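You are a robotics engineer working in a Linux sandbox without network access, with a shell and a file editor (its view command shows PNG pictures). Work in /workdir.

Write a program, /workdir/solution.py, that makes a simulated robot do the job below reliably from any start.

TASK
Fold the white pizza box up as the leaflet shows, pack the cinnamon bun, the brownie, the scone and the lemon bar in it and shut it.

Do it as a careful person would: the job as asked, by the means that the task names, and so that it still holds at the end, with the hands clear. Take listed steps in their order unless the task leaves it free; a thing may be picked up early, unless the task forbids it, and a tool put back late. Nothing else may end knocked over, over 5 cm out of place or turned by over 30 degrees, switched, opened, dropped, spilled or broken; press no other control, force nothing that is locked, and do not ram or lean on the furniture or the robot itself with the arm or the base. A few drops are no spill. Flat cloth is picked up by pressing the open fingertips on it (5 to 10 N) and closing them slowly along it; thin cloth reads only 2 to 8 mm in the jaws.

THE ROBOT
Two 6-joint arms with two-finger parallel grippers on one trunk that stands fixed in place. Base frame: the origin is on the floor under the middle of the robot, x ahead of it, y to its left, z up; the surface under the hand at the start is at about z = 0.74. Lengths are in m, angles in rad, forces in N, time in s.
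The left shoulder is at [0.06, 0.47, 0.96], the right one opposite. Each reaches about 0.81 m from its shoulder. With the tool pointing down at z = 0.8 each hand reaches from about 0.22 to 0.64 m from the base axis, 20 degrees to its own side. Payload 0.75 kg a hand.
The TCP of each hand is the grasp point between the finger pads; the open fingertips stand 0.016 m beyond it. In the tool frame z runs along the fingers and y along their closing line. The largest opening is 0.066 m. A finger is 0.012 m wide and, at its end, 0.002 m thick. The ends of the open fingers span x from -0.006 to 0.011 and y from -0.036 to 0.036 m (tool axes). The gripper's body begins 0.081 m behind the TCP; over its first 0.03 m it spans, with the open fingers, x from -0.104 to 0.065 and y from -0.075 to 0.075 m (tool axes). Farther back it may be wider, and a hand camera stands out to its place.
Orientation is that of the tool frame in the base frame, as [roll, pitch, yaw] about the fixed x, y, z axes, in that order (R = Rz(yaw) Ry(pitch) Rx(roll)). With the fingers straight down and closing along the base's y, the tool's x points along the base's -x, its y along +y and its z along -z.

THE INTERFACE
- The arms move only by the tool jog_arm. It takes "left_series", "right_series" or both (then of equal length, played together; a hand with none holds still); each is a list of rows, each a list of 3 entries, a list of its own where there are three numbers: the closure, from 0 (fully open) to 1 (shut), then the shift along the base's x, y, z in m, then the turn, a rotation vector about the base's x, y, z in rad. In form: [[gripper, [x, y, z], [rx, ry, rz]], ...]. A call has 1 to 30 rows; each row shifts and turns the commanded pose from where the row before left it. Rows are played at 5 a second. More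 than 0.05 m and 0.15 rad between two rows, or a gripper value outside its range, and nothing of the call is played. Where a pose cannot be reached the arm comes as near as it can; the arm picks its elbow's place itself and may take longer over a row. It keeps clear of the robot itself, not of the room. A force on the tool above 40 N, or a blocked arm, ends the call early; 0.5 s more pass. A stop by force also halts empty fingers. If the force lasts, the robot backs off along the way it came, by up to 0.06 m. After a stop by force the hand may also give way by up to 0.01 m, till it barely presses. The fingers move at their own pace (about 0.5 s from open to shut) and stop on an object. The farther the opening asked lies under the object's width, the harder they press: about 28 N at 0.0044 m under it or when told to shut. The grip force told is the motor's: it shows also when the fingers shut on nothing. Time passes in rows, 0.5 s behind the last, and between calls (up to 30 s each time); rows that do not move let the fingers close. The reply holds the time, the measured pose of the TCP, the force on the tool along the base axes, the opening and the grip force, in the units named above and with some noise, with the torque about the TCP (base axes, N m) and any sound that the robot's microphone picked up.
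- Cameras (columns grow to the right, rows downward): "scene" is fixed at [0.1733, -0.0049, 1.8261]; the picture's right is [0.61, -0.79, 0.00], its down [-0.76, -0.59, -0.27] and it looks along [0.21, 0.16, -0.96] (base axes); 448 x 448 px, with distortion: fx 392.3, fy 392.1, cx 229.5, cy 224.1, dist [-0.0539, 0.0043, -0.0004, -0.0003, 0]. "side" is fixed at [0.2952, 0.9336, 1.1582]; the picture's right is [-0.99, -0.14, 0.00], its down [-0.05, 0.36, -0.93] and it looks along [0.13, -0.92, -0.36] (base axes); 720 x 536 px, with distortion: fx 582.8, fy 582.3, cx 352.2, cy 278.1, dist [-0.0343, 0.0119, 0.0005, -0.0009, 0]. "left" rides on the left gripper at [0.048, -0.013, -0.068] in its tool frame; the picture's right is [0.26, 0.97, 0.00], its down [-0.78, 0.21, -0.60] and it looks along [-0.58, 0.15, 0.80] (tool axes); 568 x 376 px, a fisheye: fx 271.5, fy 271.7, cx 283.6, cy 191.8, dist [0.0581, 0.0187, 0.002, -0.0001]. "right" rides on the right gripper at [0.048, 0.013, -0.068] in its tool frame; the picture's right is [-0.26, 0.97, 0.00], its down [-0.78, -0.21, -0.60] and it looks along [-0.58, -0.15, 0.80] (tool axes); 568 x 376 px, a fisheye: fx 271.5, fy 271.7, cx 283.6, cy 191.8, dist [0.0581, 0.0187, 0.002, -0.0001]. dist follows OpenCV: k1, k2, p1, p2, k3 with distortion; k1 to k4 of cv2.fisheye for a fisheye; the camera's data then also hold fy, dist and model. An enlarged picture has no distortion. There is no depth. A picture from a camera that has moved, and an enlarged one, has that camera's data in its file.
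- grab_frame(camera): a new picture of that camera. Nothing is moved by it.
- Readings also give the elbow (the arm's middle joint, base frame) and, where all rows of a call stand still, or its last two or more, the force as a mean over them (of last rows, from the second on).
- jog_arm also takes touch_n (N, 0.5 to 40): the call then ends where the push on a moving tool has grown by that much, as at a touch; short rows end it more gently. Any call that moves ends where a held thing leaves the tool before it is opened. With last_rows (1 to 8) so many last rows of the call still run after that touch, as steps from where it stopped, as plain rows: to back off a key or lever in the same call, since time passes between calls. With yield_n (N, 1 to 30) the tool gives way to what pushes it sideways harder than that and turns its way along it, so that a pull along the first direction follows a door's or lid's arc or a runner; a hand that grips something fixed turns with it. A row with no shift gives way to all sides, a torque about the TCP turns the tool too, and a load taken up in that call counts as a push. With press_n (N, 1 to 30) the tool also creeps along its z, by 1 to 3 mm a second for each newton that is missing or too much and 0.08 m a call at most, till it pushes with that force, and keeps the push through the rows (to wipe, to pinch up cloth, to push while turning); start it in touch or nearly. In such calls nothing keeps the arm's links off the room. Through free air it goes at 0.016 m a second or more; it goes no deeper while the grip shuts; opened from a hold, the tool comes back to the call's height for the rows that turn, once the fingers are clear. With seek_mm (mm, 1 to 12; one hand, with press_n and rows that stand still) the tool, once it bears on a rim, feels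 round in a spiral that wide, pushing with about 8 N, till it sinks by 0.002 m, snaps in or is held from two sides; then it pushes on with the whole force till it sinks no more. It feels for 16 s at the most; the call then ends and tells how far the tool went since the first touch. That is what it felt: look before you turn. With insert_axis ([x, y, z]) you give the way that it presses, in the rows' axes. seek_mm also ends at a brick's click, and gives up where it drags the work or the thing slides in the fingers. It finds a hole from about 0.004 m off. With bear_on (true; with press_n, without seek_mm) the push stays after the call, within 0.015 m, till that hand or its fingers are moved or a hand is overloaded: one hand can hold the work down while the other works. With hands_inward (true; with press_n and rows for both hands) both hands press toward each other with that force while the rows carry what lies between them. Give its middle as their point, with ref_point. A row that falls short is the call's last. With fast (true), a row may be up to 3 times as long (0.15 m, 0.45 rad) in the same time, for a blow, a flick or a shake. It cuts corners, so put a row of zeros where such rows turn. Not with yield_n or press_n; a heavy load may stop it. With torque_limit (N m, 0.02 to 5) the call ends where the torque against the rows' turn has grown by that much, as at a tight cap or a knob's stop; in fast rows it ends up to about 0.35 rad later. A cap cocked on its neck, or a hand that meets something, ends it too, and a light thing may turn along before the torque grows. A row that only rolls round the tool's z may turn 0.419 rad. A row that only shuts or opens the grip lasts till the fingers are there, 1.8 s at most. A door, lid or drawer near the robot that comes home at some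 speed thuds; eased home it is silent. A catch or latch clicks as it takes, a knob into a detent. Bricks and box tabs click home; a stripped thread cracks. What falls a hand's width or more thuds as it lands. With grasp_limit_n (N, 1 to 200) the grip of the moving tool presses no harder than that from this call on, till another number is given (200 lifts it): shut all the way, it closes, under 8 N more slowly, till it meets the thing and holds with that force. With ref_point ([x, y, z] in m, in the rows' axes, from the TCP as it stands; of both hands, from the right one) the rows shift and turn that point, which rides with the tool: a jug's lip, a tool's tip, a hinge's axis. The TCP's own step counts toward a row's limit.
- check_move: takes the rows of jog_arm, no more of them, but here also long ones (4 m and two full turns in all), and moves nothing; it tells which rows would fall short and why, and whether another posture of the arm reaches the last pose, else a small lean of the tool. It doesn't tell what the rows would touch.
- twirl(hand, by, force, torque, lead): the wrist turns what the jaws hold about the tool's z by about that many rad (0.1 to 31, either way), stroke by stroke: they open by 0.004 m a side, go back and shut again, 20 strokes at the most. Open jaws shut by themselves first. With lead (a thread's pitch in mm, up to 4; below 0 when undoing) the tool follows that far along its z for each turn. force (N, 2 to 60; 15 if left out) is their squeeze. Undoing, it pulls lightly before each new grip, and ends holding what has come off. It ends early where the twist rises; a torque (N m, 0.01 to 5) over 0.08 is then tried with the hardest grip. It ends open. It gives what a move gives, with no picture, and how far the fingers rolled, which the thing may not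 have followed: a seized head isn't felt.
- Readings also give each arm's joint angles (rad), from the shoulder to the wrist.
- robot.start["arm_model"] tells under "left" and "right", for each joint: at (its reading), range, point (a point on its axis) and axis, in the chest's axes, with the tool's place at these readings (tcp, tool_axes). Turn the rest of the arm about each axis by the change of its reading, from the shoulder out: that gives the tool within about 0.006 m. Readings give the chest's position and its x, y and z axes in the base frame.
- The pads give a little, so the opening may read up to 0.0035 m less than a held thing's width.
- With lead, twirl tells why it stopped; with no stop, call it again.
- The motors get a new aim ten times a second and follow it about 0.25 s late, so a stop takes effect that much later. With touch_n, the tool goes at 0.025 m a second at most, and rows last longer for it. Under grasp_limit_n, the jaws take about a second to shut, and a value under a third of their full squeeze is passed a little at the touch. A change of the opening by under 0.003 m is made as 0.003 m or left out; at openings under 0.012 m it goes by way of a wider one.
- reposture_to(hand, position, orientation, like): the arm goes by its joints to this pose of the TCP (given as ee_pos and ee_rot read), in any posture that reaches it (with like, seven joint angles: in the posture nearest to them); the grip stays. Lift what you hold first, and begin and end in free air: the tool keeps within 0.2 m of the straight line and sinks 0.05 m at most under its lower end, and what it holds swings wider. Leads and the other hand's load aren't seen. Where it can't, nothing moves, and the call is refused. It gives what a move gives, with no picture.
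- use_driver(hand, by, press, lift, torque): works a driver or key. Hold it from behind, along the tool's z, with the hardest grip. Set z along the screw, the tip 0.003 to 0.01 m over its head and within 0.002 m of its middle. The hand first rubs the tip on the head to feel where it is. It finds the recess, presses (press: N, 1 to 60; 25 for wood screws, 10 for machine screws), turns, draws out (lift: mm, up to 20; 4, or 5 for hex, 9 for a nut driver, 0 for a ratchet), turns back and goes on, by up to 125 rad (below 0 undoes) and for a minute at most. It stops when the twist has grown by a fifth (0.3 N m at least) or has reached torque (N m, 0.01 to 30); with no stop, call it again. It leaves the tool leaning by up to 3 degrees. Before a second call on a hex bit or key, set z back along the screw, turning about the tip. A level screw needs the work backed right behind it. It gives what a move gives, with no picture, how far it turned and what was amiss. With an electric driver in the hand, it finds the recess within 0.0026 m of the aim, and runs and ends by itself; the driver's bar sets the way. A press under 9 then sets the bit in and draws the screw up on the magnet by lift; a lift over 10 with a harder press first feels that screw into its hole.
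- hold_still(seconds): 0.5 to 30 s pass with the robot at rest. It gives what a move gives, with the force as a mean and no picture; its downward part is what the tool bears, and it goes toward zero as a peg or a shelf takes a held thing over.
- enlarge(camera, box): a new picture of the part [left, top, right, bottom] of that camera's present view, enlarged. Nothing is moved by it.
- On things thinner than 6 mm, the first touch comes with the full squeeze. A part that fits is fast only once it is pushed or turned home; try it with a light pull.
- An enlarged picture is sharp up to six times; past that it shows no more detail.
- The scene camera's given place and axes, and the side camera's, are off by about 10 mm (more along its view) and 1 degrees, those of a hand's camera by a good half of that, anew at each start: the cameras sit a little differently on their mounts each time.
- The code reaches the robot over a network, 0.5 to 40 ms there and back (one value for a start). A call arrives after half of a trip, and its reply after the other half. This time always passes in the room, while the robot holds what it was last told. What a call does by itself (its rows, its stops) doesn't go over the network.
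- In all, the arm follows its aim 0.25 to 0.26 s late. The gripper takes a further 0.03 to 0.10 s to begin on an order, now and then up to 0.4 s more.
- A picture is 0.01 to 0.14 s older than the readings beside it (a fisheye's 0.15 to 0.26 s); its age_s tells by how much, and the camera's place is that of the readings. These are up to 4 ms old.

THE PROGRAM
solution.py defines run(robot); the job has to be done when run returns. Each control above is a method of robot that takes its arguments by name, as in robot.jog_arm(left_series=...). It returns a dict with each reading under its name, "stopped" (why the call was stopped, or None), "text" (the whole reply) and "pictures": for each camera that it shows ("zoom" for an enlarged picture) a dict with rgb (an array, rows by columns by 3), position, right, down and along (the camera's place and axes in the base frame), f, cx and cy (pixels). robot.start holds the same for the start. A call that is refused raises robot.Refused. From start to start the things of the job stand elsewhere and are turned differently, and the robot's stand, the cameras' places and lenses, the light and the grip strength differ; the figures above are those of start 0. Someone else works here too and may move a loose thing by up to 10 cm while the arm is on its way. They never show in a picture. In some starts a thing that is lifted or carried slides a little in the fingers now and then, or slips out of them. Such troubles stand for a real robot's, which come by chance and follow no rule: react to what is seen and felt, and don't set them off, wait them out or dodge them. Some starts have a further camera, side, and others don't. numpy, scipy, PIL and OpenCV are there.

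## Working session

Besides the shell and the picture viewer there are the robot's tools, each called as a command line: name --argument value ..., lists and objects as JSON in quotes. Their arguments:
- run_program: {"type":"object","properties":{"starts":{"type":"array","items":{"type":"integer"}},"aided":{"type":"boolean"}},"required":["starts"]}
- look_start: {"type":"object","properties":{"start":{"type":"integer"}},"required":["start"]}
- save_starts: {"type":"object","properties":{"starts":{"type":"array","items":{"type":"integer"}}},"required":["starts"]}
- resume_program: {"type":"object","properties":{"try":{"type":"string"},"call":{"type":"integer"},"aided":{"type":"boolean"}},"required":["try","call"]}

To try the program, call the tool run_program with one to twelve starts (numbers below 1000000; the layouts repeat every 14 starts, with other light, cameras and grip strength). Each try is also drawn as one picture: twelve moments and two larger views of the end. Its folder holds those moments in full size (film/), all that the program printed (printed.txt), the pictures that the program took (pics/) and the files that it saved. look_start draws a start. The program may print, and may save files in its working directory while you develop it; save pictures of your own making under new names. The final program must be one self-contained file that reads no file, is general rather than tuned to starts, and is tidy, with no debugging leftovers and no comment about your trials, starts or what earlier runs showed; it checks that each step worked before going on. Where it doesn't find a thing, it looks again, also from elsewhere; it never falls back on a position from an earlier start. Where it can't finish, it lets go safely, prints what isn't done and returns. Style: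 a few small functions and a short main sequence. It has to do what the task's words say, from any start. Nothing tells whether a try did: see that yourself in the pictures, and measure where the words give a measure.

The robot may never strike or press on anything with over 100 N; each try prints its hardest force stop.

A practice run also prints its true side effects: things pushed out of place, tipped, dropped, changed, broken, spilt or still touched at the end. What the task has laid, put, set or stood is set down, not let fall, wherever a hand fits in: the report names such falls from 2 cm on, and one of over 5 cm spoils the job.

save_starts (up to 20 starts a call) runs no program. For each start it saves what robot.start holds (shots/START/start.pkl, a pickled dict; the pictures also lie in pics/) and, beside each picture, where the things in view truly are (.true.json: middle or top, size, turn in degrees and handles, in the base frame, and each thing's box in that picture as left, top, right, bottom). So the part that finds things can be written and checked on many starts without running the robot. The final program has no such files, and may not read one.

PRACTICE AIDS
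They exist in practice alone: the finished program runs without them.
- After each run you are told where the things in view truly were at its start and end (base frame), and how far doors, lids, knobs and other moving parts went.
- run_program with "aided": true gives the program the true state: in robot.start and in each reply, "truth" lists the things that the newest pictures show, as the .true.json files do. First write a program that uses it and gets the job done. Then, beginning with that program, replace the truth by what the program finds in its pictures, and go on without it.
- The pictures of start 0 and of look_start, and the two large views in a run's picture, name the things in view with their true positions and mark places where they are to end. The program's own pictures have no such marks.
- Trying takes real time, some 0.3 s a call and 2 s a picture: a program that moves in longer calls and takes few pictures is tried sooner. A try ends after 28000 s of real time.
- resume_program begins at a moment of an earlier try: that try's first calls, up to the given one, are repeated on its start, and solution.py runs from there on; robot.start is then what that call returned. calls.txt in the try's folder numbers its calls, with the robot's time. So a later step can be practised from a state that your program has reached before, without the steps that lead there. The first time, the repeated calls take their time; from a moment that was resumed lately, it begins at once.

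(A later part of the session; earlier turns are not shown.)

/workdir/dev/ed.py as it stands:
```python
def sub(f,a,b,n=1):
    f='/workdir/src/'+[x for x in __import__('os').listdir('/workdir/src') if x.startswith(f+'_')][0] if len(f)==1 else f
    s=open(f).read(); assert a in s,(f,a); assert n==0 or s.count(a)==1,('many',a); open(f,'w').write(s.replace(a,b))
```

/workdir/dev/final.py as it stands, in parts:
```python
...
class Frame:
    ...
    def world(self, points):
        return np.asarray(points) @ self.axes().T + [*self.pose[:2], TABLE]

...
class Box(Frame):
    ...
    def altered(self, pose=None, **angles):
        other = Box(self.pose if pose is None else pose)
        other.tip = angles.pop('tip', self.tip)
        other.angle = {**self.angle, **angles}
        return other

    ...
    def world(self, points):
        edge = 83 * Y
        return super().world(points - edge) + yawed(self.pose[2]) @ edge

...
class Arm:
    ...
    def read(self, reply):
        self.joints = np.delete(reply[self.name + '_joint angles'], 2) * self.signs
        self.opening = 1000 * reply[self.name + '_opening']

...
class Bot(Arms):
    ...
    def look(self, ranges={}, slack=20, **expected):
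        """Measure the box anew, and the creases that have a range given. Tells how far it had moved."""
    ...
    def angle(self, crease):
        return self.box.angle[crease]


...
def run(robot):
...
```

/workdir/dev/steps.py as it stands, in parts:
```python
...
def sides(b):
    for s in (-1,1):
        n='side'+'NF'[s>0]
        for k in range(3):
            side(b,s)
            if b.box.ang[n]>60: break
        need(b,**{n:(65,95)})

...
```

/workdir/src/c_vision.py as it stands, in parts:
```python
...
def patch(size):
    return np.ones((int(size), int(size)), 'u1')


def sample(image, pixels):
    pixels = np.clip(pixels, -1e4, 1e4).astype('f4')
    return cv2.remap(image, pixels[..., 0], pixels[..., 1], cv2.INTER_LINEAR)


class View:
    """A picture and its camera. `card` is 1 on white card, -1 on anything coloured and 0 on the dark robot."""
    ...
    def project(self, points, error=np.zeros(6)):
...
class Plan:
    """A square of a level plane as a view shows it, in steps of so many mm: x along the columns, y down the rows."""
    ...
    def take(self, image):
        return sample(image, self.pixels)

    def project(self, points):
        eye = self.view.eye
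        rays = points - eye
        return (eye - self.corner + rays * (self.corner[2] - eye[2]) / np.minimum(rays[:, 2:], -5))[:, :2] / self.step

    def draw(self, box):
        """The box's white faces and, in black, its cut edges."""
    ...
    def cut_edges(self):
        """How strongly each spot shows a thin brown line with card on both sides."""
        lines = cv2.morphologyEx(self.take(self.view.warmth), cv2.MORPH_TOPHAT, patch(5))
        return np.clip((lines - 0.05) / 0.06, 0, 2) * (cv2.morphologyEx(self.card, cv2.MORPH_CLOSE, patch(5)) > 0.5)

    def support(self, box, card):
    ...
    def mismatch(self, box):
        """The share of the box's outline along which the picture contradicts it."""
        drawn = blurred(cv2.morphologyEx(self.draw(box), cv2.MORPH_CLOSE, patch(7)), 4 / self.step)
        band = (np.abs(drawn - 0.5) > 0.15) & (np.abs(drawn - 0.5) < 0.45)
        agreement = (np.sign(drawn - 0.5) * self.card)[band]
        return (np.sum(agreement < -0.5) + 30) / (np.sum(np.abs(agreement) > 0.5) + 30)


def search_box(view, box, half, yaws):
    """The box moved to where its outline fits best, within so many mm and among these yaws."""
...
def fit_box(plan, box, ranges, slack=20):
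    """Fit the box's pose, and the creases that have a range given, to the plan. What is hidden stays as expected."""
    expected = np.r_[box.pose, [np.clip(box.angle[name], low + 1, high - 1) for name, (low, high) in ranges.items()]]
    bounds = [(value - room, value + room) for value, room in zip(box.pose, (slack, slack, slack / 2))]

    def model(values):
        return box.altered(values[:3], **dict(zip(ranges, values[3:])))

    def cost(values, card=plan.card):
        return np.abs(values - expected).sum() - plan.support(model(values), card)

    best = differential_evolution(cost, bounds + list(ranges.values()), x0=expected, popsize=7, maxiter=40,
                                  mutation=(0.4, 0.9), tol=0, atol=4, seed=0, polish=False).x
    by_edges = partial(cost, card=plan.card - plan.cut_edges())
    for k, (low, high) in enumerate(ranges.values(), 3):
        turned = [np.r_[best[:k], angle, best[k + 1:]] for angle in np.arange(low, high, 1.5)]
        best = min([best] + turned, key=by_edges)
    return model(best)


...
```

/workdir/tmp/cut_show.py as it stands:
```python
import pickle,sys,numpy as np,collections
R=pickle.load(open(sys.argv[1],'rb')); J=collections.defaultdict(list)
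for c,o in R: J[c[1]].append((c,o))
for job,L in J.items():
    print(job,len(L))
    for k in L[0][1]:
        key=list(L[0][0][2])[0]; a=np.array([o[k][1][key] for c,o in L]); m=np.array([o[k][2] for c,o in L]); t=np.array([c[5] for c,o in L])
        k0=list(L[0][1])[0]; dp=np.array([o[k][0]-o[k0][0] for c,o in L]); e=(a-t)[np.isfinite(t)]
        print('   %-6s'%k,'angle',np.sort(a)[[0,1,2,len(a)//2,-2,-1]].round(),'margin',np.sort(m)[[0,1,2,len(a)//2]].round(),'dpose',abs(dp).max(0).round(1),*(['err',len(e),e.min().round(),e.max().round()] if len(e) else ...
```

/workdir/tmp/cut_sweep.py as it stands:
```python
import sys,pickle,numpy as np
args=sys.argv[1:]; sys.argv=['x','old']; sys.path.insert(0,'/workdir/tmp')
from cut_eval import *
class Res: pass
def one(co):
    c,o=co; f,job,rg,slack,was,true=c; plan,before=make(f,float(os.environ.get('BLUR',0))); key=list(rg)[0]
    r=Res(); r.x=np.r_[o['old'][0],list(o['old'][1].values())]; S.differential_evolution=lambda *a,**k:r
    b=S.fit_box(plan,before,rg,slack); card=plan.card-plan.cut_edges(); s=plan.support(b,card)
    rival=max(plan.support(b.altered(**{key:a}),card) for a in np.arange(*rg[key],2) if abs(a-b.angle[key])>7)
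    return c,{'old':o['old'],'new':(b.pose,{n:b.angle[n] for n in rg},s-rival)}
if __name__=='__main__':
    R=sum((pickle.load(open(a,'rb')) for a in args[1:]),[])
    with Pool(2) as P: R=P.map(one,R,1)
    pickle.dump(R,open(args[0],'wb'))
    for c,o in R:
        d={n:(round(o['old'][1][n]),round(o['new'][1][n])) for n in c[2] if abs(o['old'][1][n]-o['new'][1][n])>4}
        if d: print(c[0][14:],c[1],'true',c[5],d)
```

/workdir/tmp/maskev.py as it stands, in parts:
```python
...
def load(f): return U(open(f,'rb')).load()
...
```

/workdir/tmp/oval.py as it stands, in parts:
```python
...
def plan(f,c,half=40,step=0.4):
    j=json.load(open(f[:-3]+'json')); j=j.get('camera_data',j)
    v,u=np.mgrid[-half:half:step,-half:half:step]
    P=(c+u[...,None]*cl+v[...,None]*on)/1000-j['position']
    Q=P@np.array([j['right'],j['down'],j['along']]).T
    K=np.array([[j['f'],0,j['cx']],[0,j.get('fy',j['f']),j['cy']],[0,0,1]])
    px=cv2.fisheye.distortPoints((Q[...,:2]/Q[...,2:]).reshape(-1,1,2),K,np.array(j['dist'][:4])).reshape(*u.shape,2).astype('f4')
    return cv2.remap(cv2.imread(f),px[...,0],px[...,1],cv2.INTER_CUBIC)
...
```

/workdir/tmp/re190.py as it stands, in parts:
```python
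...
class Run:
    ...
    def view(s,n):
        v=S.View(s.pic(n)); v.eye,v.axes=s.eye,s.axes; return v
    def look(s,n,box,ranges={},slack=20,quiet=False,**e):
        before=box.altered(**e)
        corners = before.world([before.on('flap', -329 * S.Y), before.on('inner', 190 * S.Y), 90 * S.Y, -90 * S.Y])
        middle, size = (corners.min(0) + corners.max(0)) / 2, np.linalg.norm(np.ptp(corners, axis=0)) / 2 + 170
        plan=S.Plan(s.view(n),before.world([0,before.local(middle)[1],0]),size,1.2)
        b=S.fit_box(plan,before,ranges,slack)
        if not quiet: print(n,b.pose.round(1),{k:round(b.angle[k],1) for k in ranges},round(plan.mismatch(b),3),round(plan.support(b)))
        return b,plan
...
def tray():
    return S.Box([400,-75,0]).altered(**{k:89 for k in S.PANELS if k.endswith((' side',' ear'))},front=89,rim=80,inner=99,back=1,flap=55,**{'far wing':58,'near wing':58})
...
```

View /workdir/tmp/m.png

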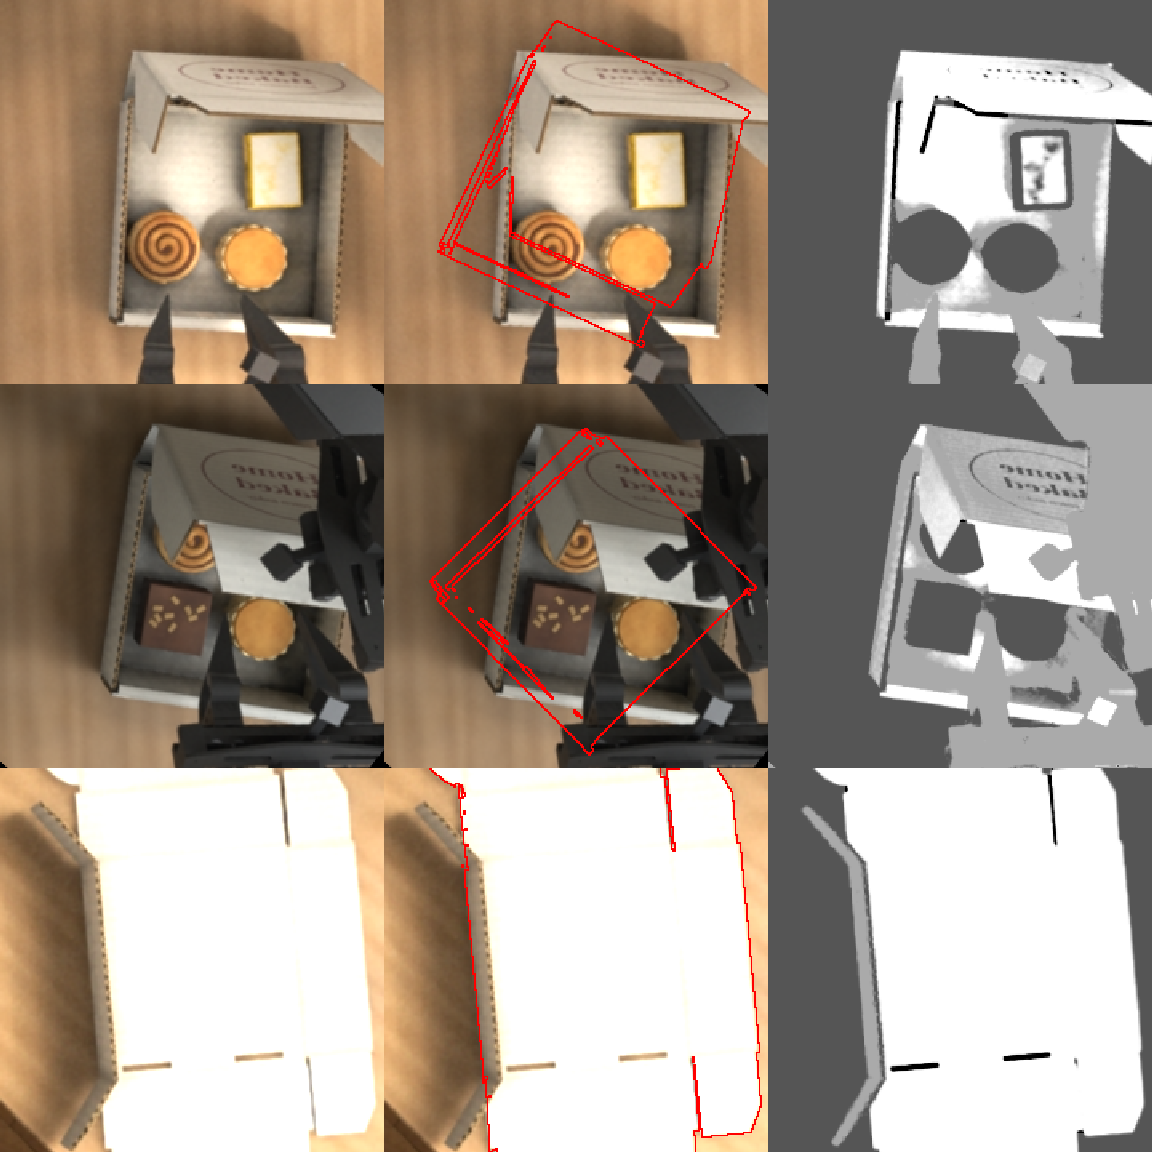

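```bash
cd /workdir && python3 - <<'E'
import sys; sys.path.insert(0,'dev')
from ed import sub
p='src/c_vision.py'
sub(p,'''        """How strongly each spot shows a thin brown line with card on both sides."""
        lines = cv2.morphologyEx(self.take(self.view.warmth), cv2.MORPH_TOPHAT, patch(5))
        return np.clip((lines - 0.05) / 0.06, 0, 2) * (cv2.morphologyEx(self.card, cv2.MORPH_CLOSE, patch(5)) > 0.5)
''','''        """How strongly each spot shows a thin brown line that has card, lit or shaded, on both sides."""
        lines = cv2.morphologyEx(self.take(self.view.warmth), cv2.MORPH_TOPHAT, patch(5))
        lit = cv2.dilate(self.card, patch(5))
        return np.clip((lines - 0.05) / 0.06, 0, 2) * (lit > 0.5) * (cv2.erode(lit, patch(5)) > -0.3)
''')
E
python3 dev/build.py clean; python3 tmp/cut_sweep.py tmp/cut4b.pkl tmp/cut1.pkl tmp/cut3.pkl >/dev/null; BLUR=1.0 python3 tmp/cut_sweep.py tmp/cut5b.pkl tmp/cut2.pkl > /dev/null; python3 - <<'E'
import pickle
for a,b in (('cut4','cut4b'),('cut5','cut5b')):
    for (c,o),(_,n) in zip(pickle.load(open(f'/workdir/tmp/{a}.pkl','rb')),pickle.load(open(f'/workdir/tmp/{b}.pkl','rb'))):
        d={k:(round(o['new'][1][k]),round(n['new'][1][k])) for k in c[2] if abs(o['new'][1][k]-n['new'][1][k])>3}
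        if d: print(a,c[0][14:],c[1],c[5],d)
E
python3 tmp/cut_show.py tmp/cut4b.pkl | grep -v "^   old" | head -16; cat runs/07[4578]_*/printed.txt runs/08[012]_*/printed.txt runs/099_*/printed.txt runs/100_*/printed.txt | grep "^Could" | cut -c1-90 | sort | uniq -c | sort -rn
```

```text
cut4 070_start65/p086.pkl crease the near wing nan {'near wing': (93, 100)}
cut4 062_start30/p104.pkl shut the lid 55.0 {'flap': (2, 10)}
cut4 062_start31/p098.pkl shut the lid nan {'lid': (99, 87)}
cut4 068_start51/p049.pkl fold the far side wall nan {'far back ear': (0, -20)}
cut4 068_start51/p059.pkl fold the far front ear nan {'far front ear': (93, 97)}
cut4 068_start51/p063.pkl fold the near front ear nan {'near front ear': (92, 95)}
cut4 070_start38/p067.pkl fold the near side wall 92.0 {'near side': (78, 90), 'near front ear': (-3, -36), 'near back ear': (0, -33)}
cut5 068_start51/p083.pkl crease the far wing nan {'far wing': (88, 98)}
cut5 070_start66/p098.pkl crease the far wing nan {'far wing': (90, 98)}
crease the far wing 34
   new    angle [ 90.  90.  92.  98. 103. 104.] margin [ 10.  17.  92. 405.] dpose [0. 0. 0.]
crease the near wing 34
   new    angle [ 78.  84.  86.  90.  94. 100.] margin [ 18.  22.  46. 606.] dpose [0. 0. 0.]
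fold the near side wall 44
   new    angle [86. 87. 87. 88. 92. 92.] margin [ 372.  490.  631. 1298.] dpose [0. 0. 0.] err 42 -3.0 1.0
fold the far side wall 41
   new    angle [ 7. 86. 86. 88. 91. 91.] margin [ 182.  708.  746. 1584.] dpose [0. 0. 0.]
fold the far back ear 40
   new    angle [-20.  87.  88.  91.  93.  93.] margin [196. 196. 233. 325.] dpose [0. 0. 0.] err 40 -3.0 1.0
fold the near back ear 39
   new    angle [88. 89. 89. 91. 92. 92.] margin [149. 172. 193. 310.] dpose [0. 0. 0.] err 39 -3.0 2.0
fold the far front ear 39
   new    angle [90. 90. 90. 92. 93. 97.] margin [ 93. 107. 113. 303.] dpose [0. 0. 0.]
fold the near front ear 39
   new    angle [89. 90. 90. 92. 95. 96.] margin [ 98. 122. 131. 285.] dpose [0. 0. 0.]
     13 Could not crease the near wing yet.
      5 Could not raise the back wall yet.
      5 Could not put the board back: the fingers have slipped onto the board.
      5 Could not crease the far wing yet.
      5 Could not calibrate the arms yet.
      3 Could not pack the cinnamon bun: the cinnamon bun is not under the hand.
      3 Could not pack the brownie: the brownie is not under the hand.
      2 Could not pack the lemon bar: the lemon bar is not under the hand.
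      2 Could not pack the lemon bar: stopped in row 6 (left hand): the held thing left the tool; 
      1 Could not slide the blank into reach: stopped in row 3 (left hand): the force on the tool 
      1 Could not raise the front wall yet.
      1 Could not pack the lemon bar: stopped in row 5 (left hand): the held thing left the tool; 
      1 Could not fold the far side wall: stopped in row 7 (left hand): the held thing left the to
```

```bash
cd /workdir && grep -c "crease the near wing yet" runs/07[4578]_*/printed.txt runs/08[012]_*/printed.txt runs/099_*/printed.txt runs/100_*/printed.txt | grep -v ":0"
cat > tmp/cut_clean.py <<'E'
import os; os.environ['OMP_NUM_THREADS']='1'; os.environ['OPENBLAS_NUM_THREADS']='1'
import sys,glob,numpy as np,cv2; cv2.setNumThreads(1)
sys.path.insert(0,'/workdir/tmp'); import re190; S=re190.S
from multiprocessing import Pool
real=S.Plan.cut_edges
def both(R,n,b,rg,slack,**e):
    out=[]
    for f in (lambda s:0,real):
        S.Plan.cut_edges=f; o,plan=R.look(n,b,rg,slack,True,**e); out.append({k:round(o.angle[k]) for k in rg})
    return out,round(plan.mismatch(o),2)
def shut(run):
    R=re190.Run(run); n=[x for x in R.names if x.endswith('zoom')][-1]
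    b=re190.tray().altered([390,-20,0],back=87,lid=93,flap=85,**{'far wing':98,'near wing':91})
    b=S.search_box(R.view(n),b,160,range(-15,16,3))
    (o,w),m=both(R,n,b,{'lid':(45,100),'back':(40,93),'flap':(0,90)},30)
    return run[4:],o['lid']+o['back'],w['lid']+w['back'],m
def wing(run):
    R=re190.Run(run); z=[x for x in R.names if x.endswith('zoom')]; k=open('/workdir/runs/%s/printed.txt'%run).read().count('near wing yet'); out=[]
    for n in z[-34-4*k:-20]:
        b=re190.tray().altered([405,-70,0],**{'far wing':98,'near wing':90}); v=R.view(n)
        b=S.search_box(v,b,60,range(-9,10,3)); _,plan=R.look(n,b,quiet=True)
        c=plan.take(v.card)[plan.draw(b)>0]; lid=S.sample(v.card,v.project(b.world(np.array([[(x,y,3) for x in range(-50,51,10)] for y in range(-270,-140,10)],float))))
        if lid.mean()>0.8 and plan.mismatch(_)<0.15:
            (o,w),m=both(R,n,_,{'near wing':(30,115),'back':(0,20)},20); out.append((n[:3],o['near wing'],w['near wing']))
    return run[4:],R.eye.round(),out
if __name__=='__main__':
    runs=[os.path.basename(os.path.dirname(f)) for p in ('07[4578]','08[012]','099','100') for f in sorted(glob.glob('/workdir/runs/%s_*/printed.txt'%p))]
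    txt={r:open('/workdir/runs/%s/printed.txt'%r).read() for r in runs}
    with Pool(2) as P:
        for r in P.map(wing,[r for r in runs if 'near wing yet' in txt[r]],1): print(*r)
        print(P.map(shut,[r for r in runs if 'packed and shut' in txt[r]],1))
E
time python3 tmp/cut_clean.py
```

```text
runs/074_start140/printed.txt:1
runs/074_start141/printed.txt:1
runs/074_start143/printed.txt:1
runs/077_start154/printed.txt:1
runs/077_start159/printed.txt:1
runs/080_start168/printed.txt:1
runs/080_start172/printed.txt:1
runs/080_start173/printed.txt:1
runs/081_start175/printed.txt:1
runs/081_start180/printed.txt:1
runs/081_start181/printed.txt:1
runs/100_start186/printed.txt:2
start140 [ 460.  189. 1852.] [('416', 77, 77), ('418', 78, 78), ('432', 94, 94)]
start141 [ 299.  234. 1800.] [('396', 78, 78), ('398', 79, 79), ('412', 93, 93), ('415', 93, 93)]
start143 [ 256.  330. 1764.] [('448', 93, 93)]
start154 [ -28.  -83. 2112.] [('429', 75, 75), ('445', 91, 92)]
start159 [ 263. -217. 1789.] [('402', 76, 76), ('418', 93, 93), ('421', 94, 94)]
start168 [ 368.  399. 1774.] [('428', 92, 93), ('431', 93, 93)]
start172 [ 273.  -66. 1769.] [('414', 94, 93)]
start173 [ 234.  -17. 1798.] [('408', 76, 76), ('424', 91, 92)]
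start175 [ 209.  -64. 1786.] [('406', 76, 76), ('422', 92, 92)]
start180 [  46.  -46. 1755.] [('523', 76, 76), ('539', 92, 92), ('542', 92, 92)]
start181 [ 255.  141. 1795.] [('395', 76, 76), ('411', 93, 93)]
start186 [ 102.   66. 2092.] [('402', 76, 76), ('418', 95, 95), ('434', 95, 95), ('437', 80, 94)]
[('start140', 183, 183, np.float64(0.14)), ('start141', 179, 179, np.float64(0.11)), ('start142', 185, 185, np.float64(0.02)), ('start143', 183, 183, np.float64(0.12)), ('start144', 178, 178, np.float64(0.06)), ('start145', 178, 177, np.float64(0.14)), ('start146', 185, 185, np.float64(0.04)), ('start147', 186, 186, np.float64(0.03)), ('start148', 182, 188, np.float64(0.04)), ('start149', 185, 185, np.float64(0.02)), ('start150', 183, 183, np.float64(0.05)), ('start151', 185, 185, np.float64(0.02)), ('start152', 186, 186, np.float64(0.01)), ('start153', 185, 185, np.float64(0.07)), ('start154', 186, 186, np.float64(0.01)), ('start155', 181, 181, np.float64(0.14)), ('start156', 186, 186, np.float64(0.04)), ('start157', 180, 180, np.float64(0.04)), ('start158', 186, 186, np.float64(0.02)), ('start159', 179, 179, np.float64(0.09)), ('start160', 183, 183, np.float64(0.06)), ('start161', 182, 182, np.float64(0.08)), ('start162', 181, 181, np.float64(0.08)), ('start163', 179, 179, np.float64(0.03)), ('start164', 182, 182, np.float64(0.06)), ('start165', 185, 185, np.float64(0.01)), ('start166', 182, 182, np.float64(0.07)), ('start168', 183, 183, np.float64(0.06)), ('start169', 184, 184, np.float64(0.07)), ('start170', 185, 185, np.float64(0.02)), ('start171', 177, 177, np.float64(0.11)), ('start172', 185, 173, np.float64(0.12)), ('start173', 185, 176, np.float64(0.09)), ('start174', 185, 187, np.float64(0.07)), ('start175', 185, 185, np.float64(0.01)), ('start176', 183, 182,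 np.float64(0.09)), ('start177', 186, 186, np.float64(0.07)), ('start178', 186, 186, np.float64(0.04)), ('start179', 185, 185, np.float64(0.02)), ('start180', 185, 185, np.float64(0.01)), ('start181', 182, 185, np.float64(0.11)), ('start194', 184, 184, np.float64(0.07)), ('start182', 185, 185, np.float64(0.02)), ('start183', 179, 179, np.float64(0.08)), ('start184', 186, 186, np.float64(0.05)), ('start185', 186, 186, np.float64(0.06)), ('start187', 175, 175, np.float64(0.09)), ('start188', 186, 186, np.float64(0.06)), ('start186', 185, 186, np.float64(0.02)), ('start189', 185, 185, np.float64(0.06)), ('start191', 185, 185, np.float64(0.07)), ('start192', 186, 188, np.float64(0.08)), ('start193', 185, 185, np.float64(0.1)), ('start195', 182, 182, np.float64(0.07))]
real	4m25.174s
user	8m16.326s
sys	0m2.274s
```

```bash
cd /workdir && python3 - <<'E'
import sys; sys.path.insert(0,'dev')
from ed import sub
p='src/c_vision.py'
sub(p,'''    by_edges = partial(cost, card=plan.card - plan.cut_edges())
    for k, (low, high) in enumerate(ranges.values(), 3):
        turned = [np.r_[best[:k], angle, best[k + 1:]] for angle in np.arange(low, high, 1.5)]
        best = min([best] + turned, key=by_edges)
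''','''    for k, (name, (low, high)) in enumerate(ranges.items(), 3):
        turned = [np.r_[best[:k], angle, best[k + 1:]] for angle in np.arange(low, high, 1.5)]
        seen_on_edge = name.endswith(('side', 'ear', 'wing'))
        best = min([best] + turned, key=partial(cost, card=plan.card - seen_on_edge * plan.cut_edges()))
''')
E
python3 dev/build.py clean; md5sum solution.py; diff tmp/solution_100.py solution.py; awk 'length>120' solution.py | wc -l
sed -i 's/round(plan.support(b)))/round(plan.support(b,plan.card)))/; /print(\[(a,round(plan.support/d' tmp/re190.py && python3 tmp/re190.py; python3 tmp/cut_sweep.py tmp/cut4c.pkl tmp/cut1.pkl tmp/cut3.pkl | grep -c .;  python3 tmp/cut_show.py tmp/cut4c.pkl | grep -v "^   old" | paste - - | cut -c1-100; python3 -c "
import sys; sys.path.insert(0,'/workdir'); import solution as S, numpy as np, json; from PIL import Image
j=json.load(open('runs/100_start190/pics/566_zoom.json')); j['rgb']=np.array(Image.open('runs/100_start190/pics/566_zoom.png').convert('RGB'))
p=S.Plan(S.View(j),[400,-100,740],300,1.2); print((p.card-True*p.cut_edges()).dtype)"
```

```text
c7c2cbb240931dfffa0b77dac108289b  solution.py
312c312,318
<     def support(self, box):
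---
>     def cut_edges(self):
>         """How strongly each spot shows a thin brown line that has card, lit or shaded, on both sides."""
>         lines = cv2.morphologyEx(self.take(self.view.warmth), cv2.MORPH_TOPHAT, patch(5))
>         lit = cv2.dilate(self.card, patch(5))
>         return np.clip((lines - 0.05) / 0.06, 0, 2) * (lit > 0.5) * (cv2.erode(lit, patch(5)) > -0.3)
> 
>     def support(self, box, card):
314c320
<         return float(np.vdot(self.draw(box).astype('f4'), self.card)) * self.step ** 2
---
>         return float(np.vdot(self.draw(box).astype('f4'), card)) * self.step ** 2
344,345c350,351
<     def cost(values):
<         return np.abs(values - expected).sum() - plan.support(model(values))
---
>     def cost(values, card=plan.card):
>         return np.abs(values - expected).sum() - plan.support(model(values), card)
349,350c355,358
<     for k, (low, high) in enumerate(ranges.values(), 3):
<         best = min([best] + [np.r_[best[:k], angle, best[k + 1:]] for angle in np.arange(low, high, 1.5)], key=cost)
---
>     for k, (name, (low, high)) in enumerate(ranges.items(), 3):
>         turned = [np.r_[best[:k], angle, best[k + 1:]] for angle in np.arange(low, high, 1.5)]
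>         seen_on_edge = name.endswith(('side', 'ear', 'wing'))
>         best = min([best] + turned, key=partial(cost, card=plan.card - seen_on_edge * plan.cut_edges()))
0
[ 580.67697839   -8.76600674 1771.20343132]
551_zoom [383.3 -68.   -0.9] {'far wing': np.float64(63.0), 'near wing': np.float64(63.0), 'flap': np.float64(55.0), 'back': np.float64(1.9)} 0.006 57327
566_zoom [382.  -68.5  -1.5] {'far wing': np.float64(102.0), 'back': np.float64(0.9)} 0.006 54845
582_zoom [381.2 -68.4  -1.7] {'far wing': np.float64(102.0), 'back': np.float64(0.6)} 0.007 54876
629_zoom [377.8 -70.4  -2.6] {'far wing': np.float64(102.0), 'back': np.float64(1.4)} 0.005 54901
21
crease the far wing 34	   new    angle [ 90.  90.  92.  98. 103. 104.] margin [ 10.  17.  92. 405.] 
crease the near wing 34	   new    angle [ 78.  84.  86.  90.  94. 100.] margin [ 18.  22.  46. 606.]
fold the near side wall 44	   new    angle [86. 87. 87. 88. 92. 92.] margin [ 372.  490.  631. 1298.
fold the far side wall 41	   new    angle [ 7. 86. 86. 88. 91. 91.] margin [ 182.  708.  746. 1584.]
fold the far back ear 40	   new    angle [-20.  87.  88.  91.  93.  93.] margin [196. 196. 233. 325.
fold the near back ear 39	   new    angle [88. 89. 89. 91. 92. 92.] margin [149. 172. 193. 310.] dpo
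fold the far front ear 39	   new    angle [90. 90. 90. 92. 93. 97.] margin [ 93. 107. 113. 303.] dpo
fold the near front ear 39	   new    angle [89. 90. 90. 92. 95. 96.] margin [ 98. 122. 131. 285.] dp
raise the front wall 39	   new    angle [51. 51. 51. 52. 52. 52.] margin [1040. 1042. 1093. 1561.] d
roll the front wall over 38	   new    angle [87. 87. 88. 90. 94. 96.] margin [131. 477. 559. 913.] d
raise the back wall 36	   new    angle [38. 39. 39. 40. 40. 41.] margin [1448. 1668. 1928. 4269.] dp
turn the far wing in 36	   new    angle [62. 62. 62. 64. 65. 67.] margin [312. 330. 333. 492.] dpose
turn the near wing in 34	   new    angle [61. 62. 62. 63. 66. 66.] margin [ -9.  49.  73. 466.] dpos
turn the flap in 34	   new    angle [55. 55. 55. 57. 58. 60.] margin [217. 304. 308. 482.] dpose [0.
shut the lid 31	   new    angle [73. 88. 90. 95. 99. 99.] margin [ -9.  -1.  23. 476.] dpose [0. 0. 
stand the lid up 20	   new    angle [38. 39. 40. 42. 43. 44.] margin [1837. 2298. 2308. 3617.] dpose
float32
```

```bash
cd /workdir && cp solution.py tmp/solution_101.py && rm -rf src_101 && cp -r src src_101 && md5sum solution.py
```

```text
c7c2cbb240931dfffa0b77dac108289b  solution.py
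```

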